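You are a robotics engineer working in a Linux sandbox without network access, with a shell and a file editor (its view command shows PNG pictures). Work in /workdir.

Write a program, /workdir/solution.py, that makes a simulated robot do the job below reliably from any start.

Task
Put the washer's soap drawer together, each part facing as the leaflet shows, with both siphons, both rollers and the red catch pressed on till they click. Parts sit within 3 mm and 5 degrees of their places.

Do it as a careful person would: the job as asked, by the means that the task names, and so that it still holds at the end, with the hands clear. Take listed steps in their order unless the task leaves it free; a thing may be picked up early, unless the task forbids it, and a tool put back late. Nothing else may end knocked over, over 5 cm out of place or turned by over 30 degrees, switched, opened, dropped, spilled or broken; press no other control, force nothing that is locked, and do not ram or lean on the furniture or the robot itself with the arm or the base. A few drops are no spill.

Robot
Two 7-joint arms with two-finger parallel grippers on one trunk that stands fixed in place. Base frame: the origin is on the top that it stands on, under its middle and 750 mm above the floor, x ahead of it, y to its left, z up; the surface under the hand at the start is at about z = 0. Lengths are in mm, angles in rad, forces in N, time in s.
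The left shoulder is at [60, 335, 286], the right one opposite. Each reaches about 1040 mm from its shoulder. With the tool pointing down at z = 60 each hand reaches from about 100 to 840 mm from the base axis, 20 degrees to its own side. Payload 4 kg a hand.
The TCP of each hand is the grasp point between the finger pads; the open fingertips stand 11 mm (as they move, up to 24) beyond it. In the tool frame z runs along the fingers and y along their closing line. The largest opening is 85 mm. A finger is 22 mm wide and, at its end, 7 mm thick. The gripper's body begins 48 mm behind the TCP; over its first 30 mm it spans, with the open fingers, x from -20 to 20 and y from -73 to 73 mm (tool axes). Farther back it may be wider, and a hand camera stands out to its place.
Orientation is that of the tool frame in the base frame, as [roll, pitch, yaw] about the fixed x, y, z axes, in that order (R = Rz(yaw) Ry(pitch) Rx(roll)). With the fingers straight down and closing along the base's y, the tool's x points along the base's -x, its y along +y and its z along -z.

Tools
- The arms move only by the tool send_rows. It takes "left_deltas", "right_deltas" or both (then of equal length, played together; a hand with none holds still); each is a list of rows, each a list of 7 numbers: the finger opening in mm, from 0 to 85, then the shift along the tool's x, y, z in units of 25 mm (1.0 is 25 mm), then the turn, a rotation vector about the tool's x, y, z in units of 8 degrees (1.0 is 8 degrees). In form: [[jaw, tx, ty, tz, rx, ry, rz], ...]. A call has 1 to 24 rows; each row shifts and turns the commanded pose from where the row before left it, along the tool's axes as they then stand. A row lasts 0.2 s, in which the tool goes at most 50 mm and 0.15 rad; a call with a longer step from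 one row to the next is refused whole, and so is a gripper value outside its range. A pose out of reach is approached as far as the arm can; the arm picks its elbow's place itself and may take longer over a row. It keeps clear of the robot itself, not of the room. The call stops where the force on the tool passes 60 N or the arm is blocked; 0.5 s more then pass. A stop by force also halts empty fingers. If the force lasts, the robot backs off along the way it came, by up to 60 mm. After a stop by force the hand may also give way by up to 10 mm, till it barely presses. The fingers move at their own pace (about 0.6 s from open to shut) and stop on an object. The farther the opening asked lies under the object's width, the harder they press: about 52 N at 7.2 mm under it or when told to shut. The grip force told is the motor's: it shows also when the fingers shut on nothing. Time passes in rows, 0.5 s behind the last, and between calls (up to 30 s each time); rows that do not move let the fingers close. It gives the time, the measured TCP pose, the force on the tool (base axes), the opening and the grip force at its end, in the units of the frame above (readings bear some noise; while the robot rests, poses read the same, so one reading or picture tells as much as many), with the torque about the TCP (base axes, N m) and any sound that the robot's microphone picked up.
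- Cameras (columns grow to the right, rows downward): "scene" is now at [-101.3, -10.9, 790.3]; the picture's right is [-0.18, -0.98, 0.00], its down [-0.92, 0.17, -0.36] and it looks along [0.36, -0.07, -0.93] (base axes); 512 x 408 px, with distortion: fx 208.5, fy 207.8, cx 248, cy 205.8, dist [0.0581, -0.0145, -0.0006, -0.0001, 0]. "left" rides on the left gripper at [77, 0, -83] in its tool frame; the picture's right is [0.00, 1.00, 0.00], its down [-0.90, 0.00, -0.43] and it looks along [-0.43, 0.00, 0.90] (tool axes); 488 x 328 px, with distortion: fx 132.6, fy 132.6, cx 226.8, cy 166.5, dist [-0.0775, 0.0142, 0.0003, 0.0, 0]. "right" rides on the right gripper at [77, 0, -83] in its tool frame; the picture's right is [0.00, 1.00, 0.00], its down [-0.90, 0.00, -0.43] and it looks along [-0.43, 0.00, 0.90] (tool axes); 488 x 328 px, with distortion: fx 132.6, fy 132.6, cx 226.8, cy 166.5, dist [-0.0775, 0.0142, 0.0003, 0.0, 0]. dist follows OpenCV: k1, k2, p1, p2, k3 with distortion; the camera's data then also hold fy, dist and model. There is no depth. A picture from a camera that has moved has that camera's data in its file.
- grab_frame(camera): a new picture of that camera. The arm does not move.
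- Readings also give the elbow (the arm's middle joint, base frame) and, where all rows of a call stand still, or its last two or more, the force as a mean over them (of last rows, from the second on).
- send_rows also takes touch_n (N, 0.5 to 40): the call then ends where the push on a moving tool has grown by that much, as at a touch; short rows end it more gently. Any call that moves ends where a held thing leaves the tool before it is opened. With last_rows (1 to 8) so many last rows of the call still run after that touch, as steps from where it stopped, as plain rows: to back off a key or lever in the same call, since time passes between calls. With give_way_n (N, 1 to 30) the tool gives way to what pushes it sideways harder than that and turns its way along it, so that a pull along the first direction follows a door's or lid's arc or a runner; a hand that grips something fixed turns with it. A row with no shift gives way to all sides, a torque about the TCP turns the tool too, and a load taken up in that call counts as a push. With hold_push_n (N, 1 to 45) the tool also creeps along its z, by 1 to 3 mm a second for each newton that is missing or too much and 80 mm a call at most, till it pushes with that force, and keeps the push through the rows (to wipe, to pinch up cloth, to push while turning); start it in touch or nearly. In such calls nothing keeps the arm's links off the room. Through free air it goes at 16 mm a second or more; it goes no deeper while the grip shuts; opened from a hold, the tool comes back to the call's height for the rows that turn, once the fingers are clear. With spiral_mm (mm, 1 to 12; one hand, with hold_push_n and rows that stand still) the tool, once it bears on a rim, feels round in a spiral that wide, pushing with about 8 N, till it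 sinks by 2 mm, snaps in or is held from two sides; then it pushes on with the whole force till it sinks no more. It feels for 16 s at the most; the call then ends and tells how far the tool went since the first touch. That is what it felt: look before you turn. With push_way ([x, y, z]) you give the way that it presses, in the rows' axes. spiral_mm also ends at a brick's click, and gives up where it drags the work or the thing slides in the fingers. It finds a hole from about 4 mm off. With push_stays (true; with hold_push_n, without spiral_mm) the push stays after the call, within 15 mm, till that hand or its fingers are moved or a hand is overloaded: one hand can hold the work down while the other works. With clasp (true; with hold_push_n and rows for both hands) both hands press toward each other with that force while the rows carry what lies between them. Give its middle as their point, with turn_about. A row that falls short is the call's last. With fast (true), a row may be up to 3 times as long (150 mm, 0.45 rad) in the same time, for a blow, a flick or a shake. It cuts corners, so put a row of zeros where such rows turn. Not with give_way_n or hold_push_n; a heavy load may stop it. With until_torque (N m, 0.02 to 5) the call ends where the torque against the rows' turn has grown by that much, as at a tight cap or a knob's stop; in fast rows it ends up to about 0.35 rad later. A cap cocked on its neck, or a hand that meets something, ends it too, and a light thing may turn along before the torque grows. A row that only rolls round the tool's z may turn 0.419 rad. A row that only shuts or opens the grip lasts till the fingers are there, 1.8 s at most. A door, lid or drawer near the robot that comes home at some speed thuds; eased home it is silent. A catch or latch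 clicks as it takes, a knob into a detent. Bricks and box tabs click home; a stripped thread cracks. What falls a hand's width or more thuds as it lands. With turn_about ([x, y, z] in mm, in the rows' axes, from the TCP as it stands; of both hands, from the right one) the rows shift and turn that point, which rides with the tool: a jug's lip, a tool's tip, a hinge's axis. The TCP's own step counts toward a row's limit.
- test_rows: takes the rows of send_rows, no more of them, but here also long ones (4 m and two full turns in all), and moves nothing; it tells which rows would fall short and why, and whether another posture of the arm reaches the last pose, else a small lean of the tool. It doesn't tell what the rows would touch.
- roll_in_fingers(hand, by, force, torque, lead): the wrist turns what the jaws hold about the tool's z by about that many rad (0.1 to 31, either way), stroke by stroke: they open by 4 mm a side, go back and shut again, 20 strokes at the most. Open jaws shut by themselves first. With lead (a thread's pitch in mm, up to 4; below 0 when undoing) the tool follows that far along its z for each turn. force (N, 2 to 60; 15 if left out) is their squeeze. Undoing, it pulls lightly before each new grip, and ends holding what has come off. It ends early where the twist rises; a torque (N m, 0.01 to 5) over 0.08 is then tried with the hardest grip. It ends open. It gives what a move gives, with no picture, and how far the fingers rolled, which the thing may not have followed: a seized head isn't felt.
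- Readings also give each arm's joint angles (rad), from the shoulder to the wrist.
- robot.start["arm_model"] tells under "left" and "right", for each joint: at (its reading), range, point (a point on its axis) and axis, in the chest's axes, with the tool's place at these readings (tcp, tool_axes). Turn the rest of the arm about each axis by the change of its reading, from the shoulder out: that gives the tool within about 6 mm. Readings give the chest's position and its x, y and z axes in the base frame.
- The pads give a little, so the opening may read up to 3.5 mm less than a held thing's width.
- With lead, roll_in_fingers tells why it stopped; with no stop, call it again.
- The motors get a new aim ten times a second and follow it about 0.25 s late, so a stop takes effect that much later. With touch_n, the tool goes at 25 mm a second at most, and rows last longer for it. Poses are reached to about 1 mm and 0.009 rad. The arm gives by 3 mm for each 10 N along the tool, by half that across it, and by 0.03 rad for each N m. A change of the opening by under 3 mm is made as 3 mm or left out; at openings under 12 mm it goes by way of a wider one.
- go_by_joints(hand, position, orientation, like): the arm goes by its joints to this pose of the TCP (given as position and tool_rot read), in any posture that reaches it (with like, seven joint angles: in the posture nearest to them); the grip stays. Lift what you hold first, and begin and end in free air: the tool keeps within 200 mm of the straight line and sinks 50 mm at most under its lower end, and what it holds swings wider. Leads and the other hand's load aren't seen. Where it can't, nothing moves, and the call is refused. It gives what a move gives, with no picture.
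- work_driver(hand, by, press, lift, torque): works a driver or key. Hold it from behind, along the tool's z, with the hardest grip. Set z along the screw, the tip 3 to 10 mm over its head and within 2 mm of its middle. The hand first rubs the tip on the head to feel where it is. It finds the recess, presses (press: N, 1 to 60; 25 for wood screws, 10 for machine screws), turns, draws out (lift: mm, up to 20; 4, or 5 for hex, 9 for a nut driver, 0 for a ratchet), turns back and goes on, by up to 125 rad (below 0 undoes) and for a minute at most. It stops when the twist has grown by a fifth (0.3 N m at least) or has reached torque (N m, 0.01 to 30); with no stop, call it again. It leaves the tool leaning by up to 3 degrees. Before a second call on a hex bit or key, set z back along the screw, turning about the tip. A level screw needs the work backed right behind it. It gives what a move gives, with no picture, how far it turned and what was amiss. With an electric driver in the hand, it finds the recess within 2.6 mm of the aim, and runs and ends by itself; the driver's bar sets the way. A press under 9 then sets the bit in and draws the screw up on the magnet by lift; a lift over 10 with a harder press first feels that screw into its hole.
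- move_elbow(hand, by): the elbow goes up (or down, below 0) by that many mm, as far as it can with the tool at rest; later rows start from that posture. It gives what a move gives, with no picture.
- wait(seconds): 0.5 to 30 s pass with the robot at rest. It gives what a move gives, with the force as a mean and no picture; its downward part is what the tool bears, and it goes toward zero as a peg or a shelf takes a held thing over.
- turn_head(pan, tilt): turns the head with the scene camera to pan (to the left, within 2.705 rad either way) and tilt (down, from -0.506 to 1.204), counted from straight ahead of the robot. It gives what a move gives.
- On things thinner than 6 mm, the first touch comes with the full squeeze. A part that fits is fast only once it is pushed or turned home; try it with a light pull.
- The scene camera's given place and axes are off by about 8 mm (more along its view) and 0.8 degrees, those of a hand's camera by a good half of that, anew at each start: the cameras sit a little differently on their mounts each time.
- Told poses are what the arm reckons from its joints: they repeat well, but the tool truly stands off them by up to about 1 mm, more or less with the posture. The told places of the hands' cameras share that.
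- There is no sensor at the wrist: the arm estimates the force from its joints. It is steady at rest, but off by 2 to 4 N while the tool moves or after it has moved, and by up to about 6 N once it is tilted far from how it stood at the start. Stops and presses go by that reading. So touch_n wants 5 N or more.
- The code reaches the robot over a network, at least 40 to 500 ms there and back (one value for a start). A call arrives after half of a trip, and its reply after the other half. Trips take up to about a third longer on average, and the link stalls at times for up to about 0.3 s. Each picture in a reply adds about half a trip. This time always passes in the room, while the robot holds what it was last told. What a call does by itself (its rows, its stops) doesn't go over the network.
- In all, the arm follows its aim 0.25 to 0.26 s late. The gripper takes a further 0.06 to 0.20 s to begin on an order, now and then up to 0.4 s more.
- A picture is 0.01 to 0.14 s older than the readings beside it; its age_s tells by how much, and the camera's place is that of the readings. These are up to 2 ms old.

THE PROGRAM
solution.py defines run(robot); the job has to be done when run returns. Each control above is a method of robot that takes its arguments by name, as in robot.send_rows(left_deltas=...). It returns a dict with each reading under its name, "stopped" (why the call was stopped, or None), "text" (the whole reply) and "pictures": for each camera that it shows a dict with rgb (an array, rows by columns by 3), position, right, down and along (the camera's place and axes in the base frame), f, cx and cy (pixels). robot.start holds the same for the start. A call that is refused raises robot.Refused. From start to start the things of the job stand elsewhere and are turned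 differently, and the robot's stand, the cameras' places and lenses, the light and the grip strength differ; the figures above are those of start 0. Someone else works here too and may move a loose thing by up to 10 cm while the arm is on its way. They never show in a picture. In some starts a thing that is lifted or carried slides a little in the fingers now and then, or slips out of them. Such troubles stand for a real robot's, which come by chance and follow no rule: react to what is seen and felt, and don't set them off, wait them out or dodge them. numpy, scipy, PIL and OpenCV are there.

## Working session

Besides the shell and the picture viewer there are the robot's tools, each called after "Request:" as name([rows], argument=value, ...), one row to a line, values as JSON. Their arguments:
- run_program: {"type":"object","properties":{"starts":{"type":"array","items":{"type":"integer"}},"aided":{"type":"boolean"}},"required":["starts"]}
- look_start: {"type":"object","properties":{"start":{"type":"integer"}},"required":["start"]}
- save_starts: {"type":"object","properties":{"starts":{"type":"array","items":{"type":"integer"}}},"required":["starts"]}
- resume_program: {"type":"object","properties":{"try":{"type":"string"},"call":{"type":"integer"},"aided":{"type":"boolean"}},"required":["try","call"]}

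Start 0 reads:
time_s: 0.0
left_position: [437.7, 141.2, 345.3]
left_tool_rot: [3.142, 0.0, 3.142]
left_contact_force: [0.0, 0.0, 0.0]
left_wrist_torque: [0.0, 0.0, 0.0]
left_width: 85.2
left_grip_force: 0.1
left_joint angles: [0.08, 0.309, -0.534, 1.412, 0.155, 1.463, 2.532]
left_elbow: [185.1, 325.9, 687.9]
right_position: [463.5, -283.5, 256.4]
right_tool_rot: [-3.14, 0.002, -3.14]
right_contact_force: [0.0, 0.0, 0.0]
right_wrist_torque: [0.0, 0.0, 0.0]
right_width: 85.2
right_grip_force: 0.0
right_joint angles: [-0.721, 0.73, -1.477, 1.667, 0.735, 1.436, 2.297]
right_elbow: [260.0, -520.0, 604.0]
chest position: [-0.2, 0.1, 285.9]
chest axes: [[1.0, -0.0004, 0.0], [0.0004, 1.0, 0.0], [0.0, 0.0, 1.0]]
head pan, tilt: [-0.183, 1.201]
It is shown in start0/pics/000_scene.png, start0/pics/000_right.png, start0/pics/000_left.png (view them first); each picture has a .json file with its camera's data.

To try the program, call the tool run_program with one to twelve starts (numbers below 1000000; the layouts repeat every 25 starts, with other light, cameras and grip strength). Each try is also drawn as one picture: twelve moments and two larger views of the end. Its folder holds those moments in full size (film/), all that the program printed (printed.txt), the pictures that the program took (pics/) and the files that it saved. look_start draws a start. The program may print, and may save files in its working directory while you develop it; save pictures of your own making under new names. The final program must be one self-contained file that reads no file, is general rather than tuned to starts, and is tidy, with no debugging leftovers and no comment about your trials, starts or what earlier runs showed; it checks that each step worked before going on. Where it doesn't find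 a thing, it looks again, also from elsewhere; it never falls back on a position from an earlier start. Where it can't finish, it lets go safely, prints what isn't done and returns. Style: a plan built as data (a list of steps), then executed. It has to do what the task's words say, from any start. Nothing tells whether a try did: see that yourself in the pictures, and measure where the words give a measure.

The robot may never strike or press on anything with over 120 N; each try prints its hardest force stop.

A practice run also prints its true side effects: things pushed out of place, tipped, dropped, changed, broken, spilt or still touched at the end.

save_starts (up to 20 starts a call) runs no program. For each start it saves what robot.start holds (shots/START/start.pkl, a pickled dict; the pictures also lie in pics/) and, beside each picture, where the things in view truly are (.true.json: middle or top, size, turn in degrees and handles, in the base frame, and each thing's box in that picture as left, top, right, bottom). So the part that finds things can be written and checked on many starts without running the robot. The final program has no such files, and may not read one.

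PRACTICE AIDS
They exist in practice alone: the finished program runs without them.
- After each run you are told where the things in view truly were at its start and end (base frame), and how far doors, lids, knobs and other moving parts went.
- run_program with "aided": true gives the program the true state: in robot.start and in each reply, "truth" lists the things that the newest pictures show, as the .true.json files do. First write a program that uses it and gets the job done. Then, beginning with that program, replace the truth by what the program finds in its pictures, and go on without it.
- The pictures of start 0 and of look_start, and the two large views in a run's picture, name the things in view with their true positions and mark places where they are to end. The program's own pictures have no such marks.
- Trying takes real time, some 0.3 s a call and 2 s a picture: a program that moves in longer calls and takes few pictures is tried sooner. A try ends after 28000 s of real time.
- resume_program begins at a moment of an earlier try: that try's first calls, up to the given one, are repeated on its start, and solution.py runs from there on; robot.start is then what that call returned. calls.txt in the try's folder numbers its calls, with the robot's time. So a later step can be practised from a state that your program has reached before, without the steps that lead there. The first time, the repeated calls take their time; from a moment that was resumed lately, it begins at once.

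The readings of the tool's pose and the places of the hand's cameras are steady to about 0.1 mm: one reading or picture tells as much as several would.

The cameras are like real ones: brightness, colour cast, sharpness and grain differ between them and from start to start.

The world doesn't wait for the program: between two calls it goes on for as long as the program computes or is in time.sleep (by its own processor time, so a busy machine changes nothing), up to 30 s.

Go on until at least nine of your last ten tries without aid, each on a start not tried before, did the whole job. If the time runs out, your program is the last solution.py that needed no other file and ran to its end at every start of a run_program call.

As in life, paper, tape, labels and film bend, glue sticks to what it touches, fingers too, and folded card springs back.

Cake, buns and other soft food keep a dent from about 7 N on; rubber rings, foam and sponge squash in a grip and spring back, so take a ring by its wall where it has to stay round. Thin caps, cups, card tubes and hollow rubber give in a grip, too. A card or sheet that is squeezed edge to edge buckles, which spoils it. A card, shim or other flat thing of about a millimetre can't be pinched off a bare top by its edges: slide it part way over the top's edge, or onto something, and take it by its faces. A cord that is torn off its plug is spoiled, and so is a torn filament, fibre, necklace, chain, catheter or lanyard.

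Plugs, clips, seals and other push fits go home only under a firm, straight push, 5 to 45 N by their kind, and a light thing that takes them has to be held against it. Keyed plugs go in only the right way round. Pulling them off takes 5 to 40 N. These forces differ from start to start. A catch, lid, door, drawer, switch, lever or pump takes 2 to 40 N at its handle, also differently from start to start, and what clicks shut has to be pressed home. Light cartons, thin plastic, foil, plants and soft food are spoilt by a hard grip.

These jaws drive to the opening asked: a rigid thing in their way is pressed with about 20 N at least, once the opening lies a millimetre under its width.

```bash
cd /workdir; ls -laR . | head -50; cat start0/pics/*.json
```

```text
.:
total 16
drwxr-xr-x  4 agent agent 4096 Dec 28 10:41 .
drwxr-xr-x 22 root  root  4096 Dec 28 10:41 ..
drwxr-xr-x  2 agent agent 4096 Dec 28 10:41 pics
drwxr-xr-x  3 agent agent 4096 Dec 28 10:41 start0

./pics:
total 8
drwxr-xr-x 2 agent agent 4096 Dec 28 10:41 .
drwxr-xr-x 4 agent agent 4096 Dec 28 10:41 ..

./start0:
total 12
drwxr-xr-x 3 agent agent 4096 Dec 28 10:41 .
drwxr-xr-x 4 agent agent 4096 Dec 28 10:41 ..
drwxr-xr-x 2 agent agent 4096 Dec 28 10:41 pics

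./start0/pics:
total 732
drwxr-xr-x 2 agent agent   4096 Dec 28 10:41 .
drwxr-xr-x 3 agent agent   4096 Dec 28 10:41 ..
-rw-r--r-- 1 agent agent    268 Jan  1  1970 000_left.json
-rw-r--r-- 1 agent agent 216644 Jan  1  1970 000_left.png
-rw-r--r-- 1 agent agent    267 Jan  1  1970 000_right.json
-rw-r--r-- 1 agent agent 229281 Jan  1  1970 000_right.png
-rw-r--r-- 1 agent agent    276 Jan  1  1970 000_scene.json
-rw-r--r-- 1 agent agent 281697 Jan  1  1970 000_scene.png
{"position": [360.1, 141.8, 428.0], "right": [0.0001, 1.0, -0.0008], "down": [0.9023, 0.0003, 0.4312], "along": [0.4312, -0.0007, -0.9023], "f": 132.6, "cx": 226.8, "cy": 166.5, "fy": 132.6, "dist": [-0.0775, 0.0142, 0.0003, 0.0, 0], "model": "radial", "age_s": 0.093}{"position": [385.7, -283.2, 339.6], "right": [-0.0017, 1.0, -0.0011], "down": [0.9019, 0.002, 0.432], "along": [0.432, -0.0002, -0.9019], "f": 132.6, "cx": 226.8, "cy": 166.5, "fy": 132.6, "dist": [-0.0775, 0.0142, 0.0003, 0.0, 0], "model": "radial", "age_s": 0.118}{"position": [-101.3, -10.9, 790.3], "right": [-0.1827, -0.9832, 0.0], "down": [-0.9163, 0.1703, -0.3624], "along": [0.3563, -0.0662, -0.932], "f": 208.5, "cx": 248.0, "cy": 205.8, "fy": 207.8, "dist": [0.0581, -0.0145, -0.0006, -0.0001, 0], "model": "radial", "age_s": 0.114}
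```

View /workdir/start0/pics/000_scene.png

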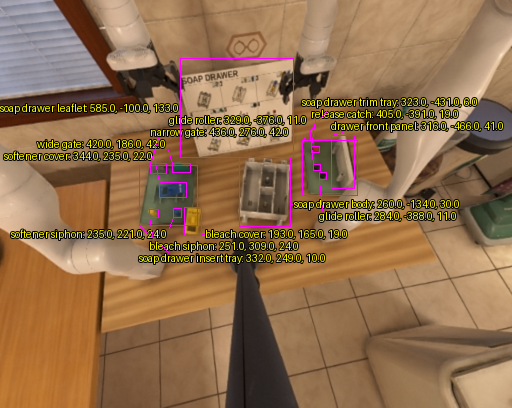

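View /workdir/start0/pics/000_right.png

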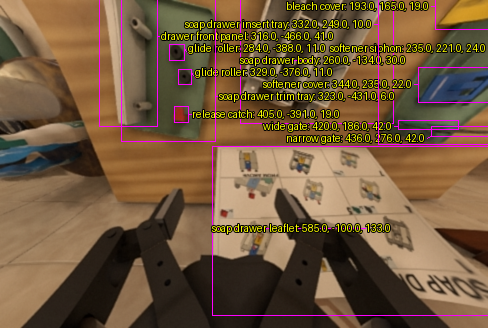

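View /workdir/start0/pics/000_left.png

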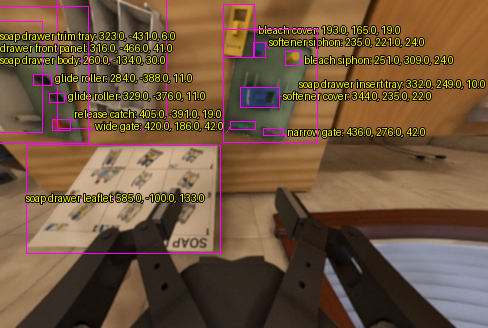

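Request:
save_starts(starts=[0,1,2,3,4,5,6,7,8,9,10,11])

```text
shots/0: start.pkl, pics/000_scene.true.json, pics/000_right.true.json, pics/000_left.true.json
shots/1: start.pkl, pics/000_scene.true.json, pics/000_right.true.json, pics/000_left.true.json
shots/2: start.pkl, pics/000_scene.true.json, pics/000_right.true.json, pics/000_left.true.json
shots/3: start.pkl, pics/000_scene.true.json, pics/000_right.true.json, pics/000_left.true.json
shots/4: start.pkl, pics/000_scene.true.json, pics/000_right.true.json, pics/000_left.true.json
shots/5: start.pkl, pics/000_scene.true.json, pics/000_right.true.json, pics/000_left.true.json
shots/6: start.pkl, pics/000_scene.true.json, pics/000_right.true.json, pics/000_left.true.json
shots/7: start.pkl, pics/000_scene.true.json, pics/000_right.true.json, pics/000_left.true.json
shots/8: start.pkl, pics/000_scene.true.json, pics/000_right.true.json, pics/000_left.true.json
shots/9: start.pkl, pics/000_scene.true.json, pics/000_right.true.json, pics/000_left.true.json
shots/10: start.pkl, pics/000_scene.true.json, pics/000_right.true.json, pics/000_left.true.json
shots/11: start.pkl, pics/000_scene.true.json, pics/000_right.true.json, pics/000_left.true.json
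```

Request:
look_start(start=1)

```text
time_s: 0.0
left_position: [452.4, 82.7, 346.4]
left_tool_rot: [3.141, 0.0, -3.142]
left_contact_force: [0.0, 0.0, 0.0]
left_wrist_torque: [0.0, 0.0, 0.0]
left_width: 85.1
left_grip_force: 0.0
left_joint angles: [0.335, 0.389, -0.353, 1.271, 0.131, 1.504, 2.47]
left_elbow: [211.1, 283.1, 676.1]
right_position: [454.0, -298.8, 329.4]
right_tool_rot: [-3.141, 0.002, 3.141]
right_contact_force: [0.0, 0.0, 0.0]
right_wrist_torque: [0.0, 0.0, 0.0]
right_width: 85.1
right_grip_force: 0.2
right_joint angles: [-0.792, 0.588, -1.482, 1.525, 0.588, 1.559, 2.463]
right_elbow: [212.0, -500.2, 638.9]
chest position: [0.1, -0.0, 285.9]
chest axes: [[1.0, -0.0004, 0.0], [0.0004, 1.0, 0.0], [0.0, 0.0, 1.0]]
head pan, tilt: [-0.166, 1.056]
pictures: runs/002_start1/pics/000_scene.png, runs/002_start1/pics/000_right.png, runs/002_start1/pics/000_left.png
```

```bash
cd /workdir; cat shots/0/pics/000_scene.true.json; echo; python3 -c "
import pickle
d=pickle.load(open('shots/0/start.pkl','rb'))
for k,v in d.items():
    if k=='pictures':
        for c,p in v.items(): print(c,{a:(b if a!='rgb' else b.shape) for a,b in p.items()})
    else: print(k,repr(v))
"; nproc; free -g; python3 -V; pip list 2>/dev/null
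```

```text
{"time_s": 0.0, "things": [{"name": "soap drawer body", "centre": [260.0, -134.0, 30.0], "size": [180.0, 272.0, 60.0], "yaw": -107.0, "tilt": 0, "foot_top_z": [0.0, 60.0], "box": [239, 157, 290, 226]}, {"name": "softener cover", "centre": [344.0, 235.0, 22.0], "size": [51.0, 104.0, 20.0], "yaw": 180.0, "tilt": 0, "foot_top_z": [12.0, 32.0], "box": [159, 182, 186, 197]}, {"name": "bleach cover", "centre": [193.0, 165.0, 19.0], "size": [51.0, 104.0, 20.0], "yaw": -103.0, "tilt": 20, "foot_top_z": [0.0, 38.0], "box": [184, 207, 201, 235]}, {"name": "wide gate", "centre": [420.0, 186.0, 42.0], "size": [64.0, 4.0, 75.0], "yaw": -100.0, "tilt": 0, "foot_top_z": [4.0, 79.0], "box": [172, 163, 190, 172]}, {"name": "narrow gate", "centre": [436.0, 276.0, 42.0], "size": [50.0, 4.0, 75.0], "yaw": -100.0, "tilt": 0, "foot_top_z": [4.0, 79.0], "box": [150, 163, 166, 173]}, {"name": "drawer front panel", "centre": [316.0, -466.0, 41.0], "size": [210.0, 37.0, 74.0], "yaw": -11.0, "tilt": 0, "foot_top_z": [4.0, 78.0], "box": [331, 135, 354, 188]}, {"name": "softener siphon", "centre": [235.0, 221.0, 24.0], "size": [19.0, 19.0, 40.0], "yaw": -100.0, "tilt": 0, "foot_top_z": [4.0, 44.0], "box": [173, 208, 181, 217]}, {"name": "bleach siphon", "centre": [251.0, 309.0, 24.0], "size": [19.0, 19.0, 40.0], "yaw": -100.0, "tilt": 0, "foot_top_z": [4.0, 44.0], "box": [149, 209, 158, 217]}, {"name": "glide roller", "centre": [284.0, -388.0, 11.0], "size": [24.0, 24.0, 14.0], "yaw": -5.0, "tilt": 0, "foot_top_z": [4.0, 18.0], "box": [319, 172, 326, 179]}, {"name": "glide roller", "centre": [329.0, -376.0, 11.0], "size": [24.0, 24.0, 14.0], "yaw": -101.0, "tilt": 0, "foot_top_z": [4.0, 18.0], "box": [313, 164, 320, 170]}, {"name": "release catch", "centre": [405.0, -391.0, 19.0], "size":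 [24.0, 28.0, 30.0], "yaw": -101.0, "tilt": 0, "foot_top_z": [4.0, 34.0], "box": [311, 146, 319, 152]}, {"name": "soap drawer leaflet", "centre": [585.0, -100.0, 133.0], "size": [420.0, 193.0, 265.0], "yaw": -90.0, "tilt": 0, "foot_top_z": [0.0, 265.0], "box": [180, 58, 293, 157]}, {"name": "soap drawer trim tray", "centre": [323.0, -431.0, 6.0], "size": [200.0, 260.0, 12.0], "yaw": -101.0, "tilt": 0, "foot_top_z": [0.0, 12.0], "box": [302, 140, 357, 195]}, {"name": "soap drawer insert tray", "centre": [332.0, 249.0, 10.0], "size": [200.0, 260.0, 20.0], "yaw": -100.0, "tilt": 0, "foot_top_z": [0.0, 20.0], "box": [139, 165, 197, 225]}]}
stopped None
text 'time_s: 0.0\nleft_position: [437.7, 141.2, 345.3]\nleft_tool_rot: [3.142, 0.0, 3.142]\nleft_contact_force: [0.0, 0.0, 0.0]\nleft_wrist_torque: [0.0, 0.0, 0.0]\nleft_width: 85.2\nleft_grip_force: 0.1\nleft_joint angles: [0.08, 0.309, -0.534, 1.412, 0.155, 1.463, 2.532]\nleft_elbow: [185.1, 325.9, 687.9]\nright_position: [463.5, -283.5, 256.4]\nright_tool_rot: [-3.14, 0.002, -3.14]\nright_contact_force: [0.0, 0.0, 0.0]\nright_wrist_torque: [0.0, 0.0, 0.0]\nright_width: 85.2\nright_grip_force: 0.0\nright_joint angles: [-0.721, 0.73, -1.477, 1.667, 0.735, 1.436, 2.297]\nright_elbow: [260.0, -520.0, 604.0]\nchest position: [-0.2, 0.1, 285.9]\nchest axes: [[1.0, -0.0004, 0.0], [0.0004, 1.0, 0.0], [0.0, 0.0, 1.0]]\nhead pan, tilt: [-0.183, 1.201]'
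time_s 0.0
left_position [437.7, 141.2, 345.3]
left_tool_rot [3.142, 0.0, 3.142]
left_contact_force [0.0, 0.0, 0.0]
left_wrist_torque [0.0, 0.0, 0.0]
left_width 85.2
left_grip_force 0.1
left_joint angles [0.08, 0.309, -0.534, 1.412, 0.155, 1.463, 2.532]
left_elbow [185.1, 325.9, 687.9]
right_position [463.5, -283.5, 256.4]
right_tool_rot [-3.14, 0.002, -3.14]
right_contact_force [0.0, 0.0, 0.0]
right_wrist_torque [0.0, 0.0, 0.0]
right_width 85.2
right_grip_force 0.0
right_joint angles [-0.721, 0.73, -1.477, 1.667, 0.735, 1.436, 2.297]
right_elbow [260.0, -520.0, 604.0]
chest position [-0.2, 0.1, 285.9]
chest axes [[1.0, -0.0004, 0.0], [0.0004, 1.0, 0.0], [0.0, 0.0, 1.0]]
head pan, tilt [-0.183, 1.201]
scene {'position': array([-101.3,  -10.9,  790.3]), 'right': array([-0.1827, -0.9832,  0.    ]), 'down': array([-0.9163,  0.1703, -0.3624]), 'along': array([ 0.3563, -0.0662, -0.932 ]), 'f': 208.5, 'cx': 248.0, 'cy': 205.8, 'fy': 207.8, 'dist': array([ 0.0581, -0.0145, -0.0006, -0.0001,  0.    ]), 'model': 'radial', 'age_s': 0.114, 'rgb': (408, 512, 3)}
right {'position': array([ 385.7, -283.2,  339.6]), 'right': array([-0.0017,  1.    , -0.0011]), 'down': array([0.9019, 0.002 , 0.432 ]), 'along': array([ 4.320e-01, -2.000e-04, -9.019e-01]), 'f': 132.6, 'cx': 226.8, 'cy': 166.5, 'fy': 132.6, 'dist': array([-0.0775,  0.0142,  0.0003,  0.    ,  0.    ]), 'model': 'radial', 'age_s': 0.118, 'rgb': (328, 488, 3)}
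left {'position': array([360.1, 141.8, 428. ]), 'right': array([ 1.e-04,  1.e+00, -8.e-04]), 'down': array([9.023e-01, 3.000e-04, 4.312e-01]), 'along': array([ 4.312e-01, -7.000e-04, -9.023e-01]), 'f': 132.6, 'cx': 226.8, 'cy': 166.5, 'fy': 132.6, 'dist': array([-0.0775,  0.0142,  0.0003,  0.    ,  0.    ]), 'model': 'radial', 'age_s': 0.093, 'rgb': (328, 488, 3)}
arm_model {'left': {'at': [0.08081, 0.30857, -0.53337, 1.41215, 0.15568, 1.46189, 2.5316], 'range': [[-3.05433, 3.05433], [-2.19911, 2.19911], [-3.05433, 3.05433], [0.03491, 2.53073], [-3.05433, 3.05433], [-2.04204, 2.04204], [-3.05433, 3.05433]], 'point': [[60.0, 330.0, -128.3], [60.4, 335.4, 0.0], [124.6, 336.6, 200.5], [184.8, 326.2, 401.9], [351.1, 202.2, 380.5], [437.3, 141.7, 369.1], [437.3, 141.5, 201.6]], 'axis': [[0.0, 0.0, -1.0], [0.0806, 0.9967, 0.0], [0.3027, -0.0245, 0.9528], [0.5523, 0.8192, -0.1544], [0.8148, -0.5696, -0.1076], [0.5729, 0.8196, -0.0003], [0.0007, -0.0009, -1.0]], 'slides': [False, False, False, False, False, False, False], 'tcp': [437.4, 141.3, 59.6], 'tool_axes': [[-1.0, 0.0002, -0.0007], [0.0002, 1.0, -0.0009], [0.0007, -0.0009, -1.0]]}, 'right': {'at': [-0.72012, 0.7292, -1.47707, 1.66749, 0.73548, 1.43641, 2.2972], 'range': [[-3.05433, 3.05433], [-2.19911, 2.19911], [-3.05433, 3.05433], [0.03491, 2.53073], [-3.05433, 3.05433], [-2.04204, 2.04204], [-3.05433, 3.05433]], 'point': [[60.0, -330.0, -128.3], [56.5, -334.0, 0.0], [157.6, -431.3, 156.9], [259.8, -520.1, 318.0], [393.7, -362.0, 294.3], [463.2, -283.3, 280.1], [463.3, -283.4, 112.7]], 'axis': [[0.0, 0.0, 1.0], [0.6595, 0.7517, 0.0], [-0.5009, 0.4394, -0.7457], [-0.4965, 0.5599, 0.6633], [-0.6573, -0.7416, 0.134], [-0.7485, 0.6631, -0.0021], [-0.0015, 0.0014, 1.0]], 'slides': [False, False, False, False, False, False, False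], 'tcp': [463.5, -283.6, -29.4], 'tool_axes': [[-1.0, -0.0015, -0.0015], [-0.0015, 1.0, -0.0014], [0.0015, -0.0014, -1.0]]}}
2
               total        used        free      shared  buff/cache   available
Mem:               3           0           3           0           0           3
Swap:              0           0           0
Python 3.13.15
```

View /workdir/runs/002_start1/pics/000_scene.png

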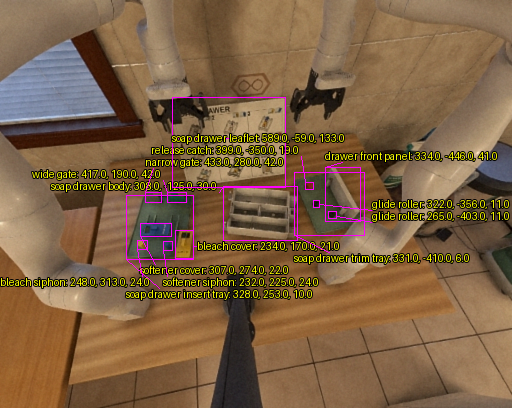

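```bash
cd /workdir; cat > tab.py <<'E'
import json,glob,sys,collections
T=collections.defaultdict(list)
for s in range(25):
    try:
        d=json.load(open(f'shots/{s}/pics/000_scene.true.json'))
    except: continue
    for t in d['things']:
        T[t['name']].append((s,t))
for n,l in T.items():
    print(n)
    for s,t in l:
        print('  ',s,t['centre'],t['size'],t['yaw'],t['tilt'],t['foot_top_z'],{k:v for k,v in t.items() if k not in('name','centre','size','yaw','tilt','foot_top_z','box')})
E
python3 tab.py; python3 -c "import cv2,scipy,numpy;print(cv2.__version__,scipy.__version__,numpy.__version__)"; python3 -c "import numba" ; python3 -c "import matplotlib"; which gcc g++ cc
```

```text
soap drawer body
   0 [260.0, -134.0, 30.0] [180.0, 272.0, 60.0] -107.0 0 [0.0, 60.0] {}
   1 [308.0, -125.0, 30.0] [180.0, 272.0, 60.0] 164.0 0 [0.0, 60.0] {}
   2 [294.0, -194.0, 30.0] [180.0, 272.0, 60.0] -169.0 0 [0.0, 60.0] {}
   3 [306.0, -102.0, 30.0] [180.0, 272.0, 60.0] 90.0 0 [0.0, 60.0] {}
   4 [282.0, -136.0, 30.0] [180.0, 272.0, 60.0] -92.0 0 [0.0, 60.0] {}
   5 [305.0, -115.0, 30.0] [180.0, 272.0, 60.0] -112.0 0 [0.0, 60.0] {}
   6 [289.0, -118.0, 30.0] [180.0, 272.0, 60.0] -80.0 0 [0.0, 60.0] {}
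   7 [323.0, -171.0, 30.0] [180.0, 272.0, 60.0] 5.0 0 [0.0, 60.0] {}
   8 [261.0, -88.0, 30.0] [180.0, 272.0, 60.0] -93.0 0 [0.0, 60.0] {}
   9 [347.0, -133.0, 30.0] [180.0, 272.0, 60.0] 114.0 0 [0.0, 60.0] {}
   10 [317.0, -140.0, 30.0] [180.0, 272.0, 60.0] 78.0 0 [0.0, 60.0] {}
   11 [321.0, -112.0, 30.0] [180.0, 272.0, 60.0] -86.0 0 [0.0, 60.0] {}
softener cover
   0 [344.0, 235.0, 22.0] [51.0, 104.0, 20.0] 180.0 0 [12.0, 32.0] {}
   1 [307.0, 274.0, 22.0] [51.0, 104.0, 20.0] 171.0 0 [12.0, 32.0] {}
   2 [306.0, 140.0, 22.0] [51.0, 104.0, 20.0] 89.0 0 [12.0, 32.0] {}
   3 [325.0, 305.0, 22.0] [51.0, 104.0, 20.0] 72.0 2 [11.0, 33.0] {}
   4 [309.0, 269.0, 22.0] [51.0, 104.0, 20.0] -105.0 0 [12.0, 32.0] {}
   5 [300.0, 262.0, 22.0] [51.0, 104.0, 20.0] 0.0 2 [10.0, 33.0] {}
   6 [336.0, 303.0, 22.0] [51.0, 104.0, 20.0] -151.0 2 [10.0, 33.0] {}
   7 [348.0, 260.0, 20.0] [51.0, 104.0, 20.0] 110.0 15 [0.0, 40.0] {}
   8 [279.0, 370.0, 21.0] [51.0, 104.0, 20.0] -136.0 2 [10.0, 33.0] {}
   9 [321.0, 225.0, 22.0] [51.0, 104.0, 20.0] 177.0 2 [10.0, 33.0] {}
   10 [332.0, 305.0, 22.0] [51.0, 104.0, 20.0] 132.0 2 [10.0, 33.0] {}
   11 [409.0, 287.0, 22.0] [51.0, 104.0, 20.0] -59.0 0 [12.0, 32.0] {}
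bleach cover
   0 [193.0, 165.0, 19.0] [51.0, 104.0, 20.0] -103.0 20 [0.0, 38.0] {}
   1 [234.0, 170.0, 21.0] [51.0, 104.0, 20.0] 80.0 0 [11.0, 31.0] {}
   2 [431.0, 165.0, 18.0] [51.0, 104.0, 20.0] -171.0 19 [0.0, 36.0] {}
   3 [312.0, 173.0, 22.0] [51.0, 104.0, 20.0] -139.0 0 [12.0, 32.0] {}
   4 [298.0, 176.0, 22.0] [51.0, 104.0, 20.0] -13.0 0 [12.0, 32.0] {}
   5 [319.0, 140.0, 22.0] [51.0, 104.0, 20.0] -77.0 0 [12.0, 32.0] {}
   6 [377.0, 177.0, 22.0] [51.0, 104.0, 20.0] -156.0 1 [11.0, 33.0] {}
   7 [304.0, 141.0, 22.0] [51.0, 104.0, 20.0] -160.0 0 [12.0, 32.0] {}
   8 [278.0, 155.0, 19.0] [51.0, 104.0, 20.0] -12.0 9 [0.0, 38.0] {}
   9 [247.0, 63.0, 21.0] [51.0, 104.0, 20.0] -92.0 0 [11.0, 31.0] {}
   10 [295.0, 193.0, 22.0] [51.0, 104.0, 20.0] -108.0 0 [12.0, 32.0] {}
   11 [393.0, 164.0, 22.0] [51.0, 104.0, 20.0] 124.0 2 [11.0, 33.0] {}
wide gate
   0 [420.0, 186.0, 42.0] [64.0, 4.0, 75.0] -100.0 0 [4.0, 79.0] {}
   1 [417.0, 190.0, 42.0] [64.0, 4.0, 75.0] -100.0 0 [4.0, 79.0] {}
   2 [403.0, 57.0, 42.0] [64.0, 4.0, 75.0] -82.0 0 [4.0, 79.0] {}
   3 [425.0, 188.0, 42.0] [64.0, 4.0, 75.0] -88.0 0 [4.0, 79.0] {}
   4 [379.0, 155.0, 42.0] [64.0, 4.0, 75.0] -105.0 0 [4.0, 79.0] {}
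   5 [415.0, 161.0, 42.0] [64.0, 4.0, 75.0] -77.0 0 [4.0, 79.0] {}
   6 [427.0, 191.0, 42.0] [64.0, 4.0, 75.0] -80.0 0 [4.0, 79.0] {}
   7 [427.0, 110.0, 42.0] [64.0, 4.0, 75.0] -89.0 0 [4.0, 79.0] {}
   8 [375.0, 231.0, 42.0] [64.0, 4.0, 75.0] -85.0 0 [4.0, 79.0] {}
   9 [436.0, 96.0, 42.0] [64.0, 4.0, 75.0] -95.0 0 [4.0, 79.0] {}
   10 [387.0, 160.0, 42.0] [64.0, 4.0, 75.0] -108.0 0 [4.0, 79.0] {}
   11 [485.0, 184.0, 42.0] [64.0, 4.0, 75.0] -89.0 0 [4.0, 79.0] {}
narrow gate
   0 [436.0, 276.0, 42.0] [50.0, 4.0, 75.0] -100.0 0 [4.0, 79.0] {}
   1 [433.0, 280.0, 42.0] [50.0, 4.0, 75.0] -100.0 0 [4.0, 79.0] {}
   2 [390.0, 148.0, 42.0] [50.0, 4.0, 75.0] -82.0 0 [4.0, 79.0] {}
   3 [422.0, 280.0, 42.0] [50.0, 4.0, 75.0] -88.0 0 [4.0, 79.0] {}
   4 [403.0, 244.0, 42.0] [50.0, 4.0, 75.0] -105.0 0 [4.0, 79.0] {}
   5 [394.0, 250.0, 42.0] [50.0, 4.0, 75.0] -77.0 0 [4.0, 79.0] {}
   6 [411.0, 281.0, 42.0] [50.0, 4.0, 75.0] -80.0 0 [4.0, 79.0] {}
   7 [425.0, 202.0, 42.0] [50.0, 4.0, 75.0] -89.0 0 [4.0, 79.0] {}
   8 [368.0, 322.0, 42.0] [50.0, 4.0, 75.0] -85.0 0 [4.0, 79.0] {}
   9 [443.0, 188.0, 42.0] [50.0, 4.0, 75.0] -95.0 0 [4.0, 79.0] {}
   10 [416.0, 247.0, 42.0] [50.0, 4.0, 75.0] -108.0 0 [4.0, 79.0] {}
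   11 [484.0, 276.0, 42.0] [50.0, 4.0, 75.0] -89.0 0 [4.0, 79.0] {}
drawer front panel
   0 [316.0, -466.0, 41.0] [210.0, 37.0, 74.0] -11.0 0 [4.0, 78.0] {}
   1 [334.0, -446.0, 41.0] [210.0, 37.0, 74.0] 5.0 0 [4.0, 78.0] {}
   2 [328.0, -555.0, 41.0] [210.0, 37.0, 74.0] -5.0 0 [4.0, 78.0] {}
   3 [322.0, -439.0, 41.0] [210.0, 37.0, 74.0] 5.0 0 [4.0, 78.0] {}
   4 [307.0, -413.0, 41.0] [210.0, 37.0, 74.0] -5.0 0 [4.0, 78.0] {}
   5 [354.0, -498.0, 41.0] [210.0, 37.0, 74.0] 7.0 0 [4.0, 78.0] {}
   6 [334.0, -452.0, 41.0] [210.0, 37.0, 74.0] 7.0 0 [4.0, 78.0] {}
   7 [317.0, -550.0, 41.0] [210.0, 37.0, 74.0] -21.0 0 [4.0, 78.0] {}
   8 [271.0, -371.0, 41.0] [210.0, 37.0, 74.0] -9.0 0 [4.0, 78.0] {}
   9 [359.0, -464.0, 41.0] [210.0, 37.0, 74.0] 1.0 0 [4.0, 78.0] {}
   10 [313.0, -504.0, 41.0] [210.0, 37.0, 74.0] -13.0 0 [4.0, 78.0] {}
   11 [359.0, -421.0, 41.0] [210.0, 37.0, 74.0] -10.0 0 [4.0, 78.0] {}
softener siphon
   0 [235.0, 221.0, 24.0] [19.0, 19.0, 40.0] -100.0 0 [4.0, 44.0] {}
   1 [232.0, 225.0, 24.0] [19.0, 19.0, 40.0] -100.0 0 [4.0, 44.0] {}
   2 [217.0, 32.0, 24.0] [19.0, 19.0, 40.0] -82.0 0 [4.0, 44.0] {}
   3 [237.0, 184.0, 24.0] [19.0, 19.0, 40.0] -88.0 0 [4.0, 44.0] {}
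   4 [198.0, 206.0, 24.0] [19.0, 19.0, 40.0] -105.0 0 [4.0, 44.0] {}
   5 [232.0, 119.0, 24.0] [19.0, 19.0, 40.0] -77.0 0 [4.0, 44.0] {}
   6 [242.0, 159.0, 24.0] [19.0, 19.0, 40.0] -80.0 0 [4.0, 44.0] {}
   7 [239.0, 108.0, 24.0] [19.0, 19.0, 40.0] -89.0 0 [4.0, 44.0] {}
   8 [188.0, 217.0, 24.0] [19.0, 19.0, 40.0] -85.0 0 [4.0, 44.0] {}
   9 [248.0, 113.0, 24.0] [19.0, 19.0, 40.0] -95.0 0 [4.0, 44.0] {}
   10 [209.0, 221.0, 24.0] [19.0, 19.0, 40.0] -108.0 0 [4.0, 44.0] {}
   11 [297.0, 182.0, 24.0] [19.0, 19.0, 40.0] -89.0 0 [4.0, 44.0] {}
bleach siphon
   0 [251.0, 309.0, 24.0] [19.0, 19.0, 40.0] -100.0 0 [4.0, 44.0] {}
   1 [248.0, 313.0, 24.0] [19.0, 19.0, 40.0] -100.0 0 [4.0, 44.0] {}
   2 [204.0, 121.0, 24.0] [19.0, 19.0, 40.0] -82.0 0 [4.0, 44.0] {}
   3 [234.0, 274.0, 24.0] [19.0, 19.0, 40.0] -88.0 0 [4.0, 44.0] {}
   4 [222.0, 293.0, 24.0] [19.0, 19.0, 40.0] -105.0 0 [4.0, 44.0] {}
   5 [211.0, 206.0, 24.0] [19.0, 19.0, 40.0] -77.0 0 [4.0, 44.0] {}
   6 [226.0, 248.0, 24.0] [19.0, 19.0, 40.0] -80.0 0 [4.0, 44.0] {}
   7 [237.0, 198.0, 24.0] [19.0, 19.0, 40.0] -89.0 0 [4.0, 44.0] {}
   8 [180.0, 307.0, 24.0] [19.0, 19.0, 40.0] -85.0 0 [4.0, 44.0] {}
   9 [256.0, 203.0, 24.0] [19.0, 19.0, 40.0] -95.0 0 [4.0, 44.0] {}
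   10 [238.0, 307.0, 24.0] [19.0, 19.0, 40.0] -108.0 0 [4.0, 44.0] {}
   11 [296.0, 272.0, 24.0] [19.0, 19.0, 40.0] -89.0 0 [4.0, 44.0] {}
glide roller
   0 [284.0, -388.0, 11.0] [24.0, 24.0, 14.0] -5.0 0 [4.0, 18.0] {}
   0 [329.0, -376.0, 11.0] [24.0, 24.0, 14.0] -101.0 0 [4.0, 18.0] {}
   1 [265.0, -403.0, 11.0] [24.0, 24.0, 14.0] 27.0 0 [4.0, 18.0] {}
   1 [322.0, -356.0, 11.0] [24.0, 24.0, 14.0] -85.0 0 [4.0, 18.0] {}
   2 [256.0, -458.0, 11.0] [24.0, 24.0, 14.0] -95.0 0 [4.0, 18.0] {}
   2 [331.0, -464.0, 11.0] [24.0, 24.0, 14.0] -95.0 0 [4.0, 18.0] {}
   3 [286.0, -558.0, 7.0] [24.0, 24.0, 14.0] -26.0 0 [0.0, 14.0] {}
   3 [310.0, -350.0, 11.0] [24.0, 24.0, 14.0] -85.0 0 [4.0, 18.0] {}
   4 [285.0, -543.0, 7.0] [24.0, 24.0, 14.0] 160.0 0 [0.0, 14.0] {}
   4 [310.0, -322.0, 11.0] [24.0, 24.0, 14.0] -95.0 0 [4.0, 18.0] {}
   5 [239.0, -413.0, 11.0] [24.0, 24.0, 14.0] -105.0 0 [4.0, 18.0] {}
   5 [339.0, -408.0, 11.0] [24.0, 24.0, 14.0] -83.0 0 [4.0, 18.0] {}
   6 [250.0, -341.0, 11.0] [24.0, 24.0, 14.0] 28.0 0 [4.0, 18.0] {}
   6 [318.0, -363.0, 11.0] [24.0, 24.0, 14.0] -83.0 0 [4.0, 18.0] {}
   7 [260.0, -409.0, 11.0] [24.0, 24.0, 14.0] 39.0 0 [4.0, 18.0] {}
   7 [345.0, -464.0, 11.0] [24.0, 24.0, 14.0] -111.0 0 [4.0, 18.0] {}
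   8 [200.0, -307.0, 11.0] [24.0, 24.0, 14.0] 9.0 0 [4.0, 18.0] {}
   8 [280.0, -280.0, 11.0] [24.0, 24.0, 14.0] -99.0 0 [4.0, 18.0] {}
   9 [294.0, -513.0, 11.0] [24.0, 24.0, 14.0] 43.0 0 [4.0, 18.0] {}
   9 [353.0, -373.0, 11.0] [24.0, 24.0, 14.0] -89.0 0 [4.0, 18.0] {}
   10 [329.0, -415.0, 11.0] [24.0, 24.0, 14.0] -103.0 0 [4.0, 18.0] {}
   11 [327.0, -368.0, 11.0] [24.0, 24.0, 14.0] -103.0 0 [4.0, 18.0] {}
   11 [370.0, -331.0, 11.0] [24.0, 24.0, 14.0] -100.0 0 [4.0, 18.0] {}
release catch
   0 [405.0, -391.0, 19.0] [24.0, 28.0, 30.0] -101.0 0 [4.0, 34.0] {}
   1 [399.0, -350.0, 19.0] [24.0, 28.0, 30.0] -85.0 0 [4.0, 34.0] {}
   2 [407.0, -470.0, 19.0] [24.0, 28.0, 30.0] -95.0 0 [4.0, 34.0] {}
   3 [386.0, -343.0, 19.0] [24.0, 28.0, 30.0] -85.0 0 [4.0, 34.0] {}
   4 [386.0, -329.0, 19.0] [24.0, 28.0, 30.0] -95.0 0 [4.0, 34.0] {}
   5 [415.0, -400.0, 19.0] [24.0, 28.0, 30.0] -83.0 0 [4.0, 34.0] {}
   6 [394.0, -353.0, 19.0] [24.0, 28.0, 30.0] -83.0 0 [4.0, 34.0] {}
   7 [417.0, -491.0, 19.0] [24.0, 28.0, 30.0] -111.0 0 [4.0, 34.0] {}
   8 [356.0, -292.0, 19.0] [24.0, 28.0, 30.0] -99.0 0 [4.0, 34.0] {}
   9 [430.0, -372.0, 19.0] [24.0, 28.0, 30.0] -89.0 0 [4.0, 34.0] {}
   10 [404.0, -433.0, 19.0] [24.0, 28.0, 30.0] -103.0 0 [4.0, 34.0] {}
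   11 [445.0, -344.0, 19.0] [24.0, 28.0, 30.0] -100.0 0 [4.0, 34.0] {}
soap drawer leaflet
   0 [585.0, -100.0, 133.0] [420.0, 193.0, 265.0] -90.0 0 [0.0, 265.0] {}
   1 [589.0, -59.0, 133.0] [420.0, 193.0, 265.0] -90.0 0 [0.0, 265.0] {}
   2 [585.0, -200.0, 133.0] [420.0, 193.0, 265.0] -90.0 0 [0.0, 265.0] {}
   3 [580.0, -60.0, 133.0] [420.0, 193.0, 265.0] -90.0 0 [0.0, 265.0] {}
   4 [575.0, -101.0, 133.0] [420.0, 193.0, 265.0] -89.0 0 [0.0, 265.0] {}
   5 [583.0, -25.0, 133.0] [420.0, 193.0, 265.0] -92.0 0 [0.0, 265.0] {}
   6 [585.0, -100.0, 133.0] [420.0, 193.0, 265.0] -90.0 0 [0.0, 265.0] {}
   7 [585.0, -150.0, 133.0] [420.0, 193.0, 265.0] -90.0 0 [0.0, 265.0] {}
   8 [538.0, -19.0, 133.0] [420.0, 193.0, 265.0] -89.0 0 [0.0, 265.0] {}
   9 [635.0, -150.0, 133.0] [420.0, 193.0, 265.0] -90.0 0 [0.0, 265.0] {}
   10 [585.0, -100.0, 133.0] [420.0, 193.0, 265.0] -90.0 0 [0.0, 265.0] {}
   11 [633.0, -89.0, 133.0] [420.0, 193.0, 265.0] -91.0 0 [0.0, 265.0] {}
soap drawer trim tray
   0 [323.0, -431.0, 6.0] [200.0, 260.0, 12.0] -101.0 0 [0.0, 12.0] {}
   1 [331.0, -410.0, 6.0] [200.0, 260.0, 12.0] -85.0 0 [0.0, 12.0] {}
   2 [331.0, -519.0, 6.0] [200.0, 260.0, 12.0] -95.0 0 [0.0, 12.0] {}
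   3 [319.0, -404.0, 6.0] [200.0, 260.0, 12.0] -85.0 0 [0.0, 12.0] {}
   4 [310.0, -377.0, 6.0] [200.0, 260.0, 12.0] -95.0 0 [0.0, 12.0] {}
   5 [350.0, -462.0, 6.0] [200.0, 260.0, 12.0] -83.0 0 [0.0, 12.0] {}
   6 [329.0, -417.0, 6.0] [200.0, 260.0, 12.0] -83.0 0 [0.0, 12.0] {}
   7 [330.0, -517.0, 6.0] [200.0, 260.0, 12.0] -111.0 0 [0.0, 12.0] {}
   8 [277.0, -336.0, 6.0] [200.0, 260.0, 12.0] -99.0 0 [0.0, 12.0] {}
   9 [359.0, -428.0, 6.0] [200.0, 260.0, 12.0] -89.0 0 [0.0, 12.0] {}
   10 [321.0, -470.0, 6.0] [200.0, 260.0, 12.0] -103.0 0 [0.0, 12.0] {}
   11 [365.0, -386.0, 6.0] [200.0, 260.0, 12.0] -100.0 0 [0.0, 12.0] {}
soap drawer insert tray
   0 [332.0, 249.0, 10.0] [200.0, 260.0, 20.0] -100.0 0 [0.0, 20.0] {}
   1 [328.0, 253.0, 10.0] [200.0, 260.0, 20.0] -100.0 0 [0.0, 20.0] {}
   2 [300.0, 90.0, 10.0] [200.0, 260.0, 20.0] -82.0 0 [0.0, 20.0] {}
   3 [326.0, 232.0, 10.0] [200.0, 260.0, 20.0] -88.0 0 [0.0, 20.0] {}
   4 [297.0, 226.0, 10.0] [200.0, 260.0, 20.0] -105.0 0 [0.0, 20.0] {}
   5 [309.0, 184.0, 10.0] [200.0, 260.0, 20.0] -77.0 0 [0.0, 20.0] {}
   6 [322.0, 220.0, 10.0] [200.0, 260.0, 20.0] -80.0 0 [0.0, 20.0] {}
   7 [328.0, 155.0, 10.0] [200.0, 260.0, 20.0] -89.0 0 [0.0, 20.0] {}
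   8 [274.0, 269.0, 10.0] [200.0, 260.0, 20.0] -85.0 0 [0.0, 20.0] {}
   9 [342.0, 151.0, 10.0] [200.0, 260.0, 20.0] -95.0 0 [0.0, 20.0] {}
   10 [309.0, 236.0, 10.0] [200.0, 260.0, 20.0] -108.0 0 [0.0, 20.0] {}
   11 [387.0, 229.0, 10.0] [200.0, 260.0, 20.0] -89.0 0 [0.0, 20.0] {}
spray bottle trigger
4.12.0 1.16.1 2.3.5Traceback (most recent call last):
  File "/workdir/tab.py", line 12, in <module>
    print('  ',s,t['centre'],t['size'],t['yaw'],t['tilt'],t['foot_top_z'],{k:v for k,v in t.items() if k not in('name','centre','size','yaw','tilt','foot_top_z','box')})
                             ~^^^^^^^^
KeyError: 'size'
Traceback (most recent call last):
  File "<string>", line 1, in <module>
    import numba
ModuleNotFoundError: No module named 'numba'
Traceback (most recent call last):
  File "<string>", line 1, in <module>
    import matplotlib
ModuleNotFoundError: No module named 'matplotlib'
which: no gcc in (/usr/local/sbin:/usr/local/bin:/usr/sbin:/usr/bin:/sbin:/bin)
which: no g++ in (/usr/local/sbin:/usr/local/bin:/usr/sbin:/usr/bin:/sbin:/bin)
which: no cc in (/usr/local/sbin:/usr/local/bin:/usr/sbin:/usr/bin:/sbin:/bin)
```

Request:
save_starts(starts=[12,13,14,15,16,17,18,19,20,21,22,23,24])

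```text
shots/12: start.pkl, pics/000_scene.true.json, pics/000_right.true.json, pics/000_left.true.json
shots/13: start.pkl, pics/000_scene.true.json, pics/000_right.true.json, pics/000_left.true.json
shots/14: start.pkl, pics/000_scene.true.json, pics/000_right.true.json, pics/000_left.true.json
shots/15: start.pkl, pics/000_scene.true.json, pics/000_right.true.json, pics/000_left.true.json
shots/16: start.pkl, pics/000_scene.true.json, pics/000_right.true.json, pics/000_left.true.json
shots/17: start.pkl, pics/000_scene.true.json, pics/000_right.true.json, pics/000_left.true.json
shots/18: start.pkl, pics/000_scene.true.json, pics/000_right.true.json, pics/000_left.true.json
shots/19: start.pkl, pics/000_scene.true.json, pics/000_right.true.json, pics/000_left.true.json
shots/20: start.pkl, pics/000_scene.true.json, pics/000_right.true.json, pics/000_left.true.json
shots/21: start.pkl, pics/000_scene.true.json, pics/000_right.true.json, pics/000_left.true.json
shots/22: start.pkl, pics/000_scene.true.json, pics/000_right.true.json, pics/000_left.true.json
shots/23: start.pkl, pics/000_scene.true.json, pics/000_right.true.json, pics/000_left.true.json
shots/24: start.pkl, pics/000_scene.true.json, pics/000_right.true.json, pics/000_left.true.json
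```

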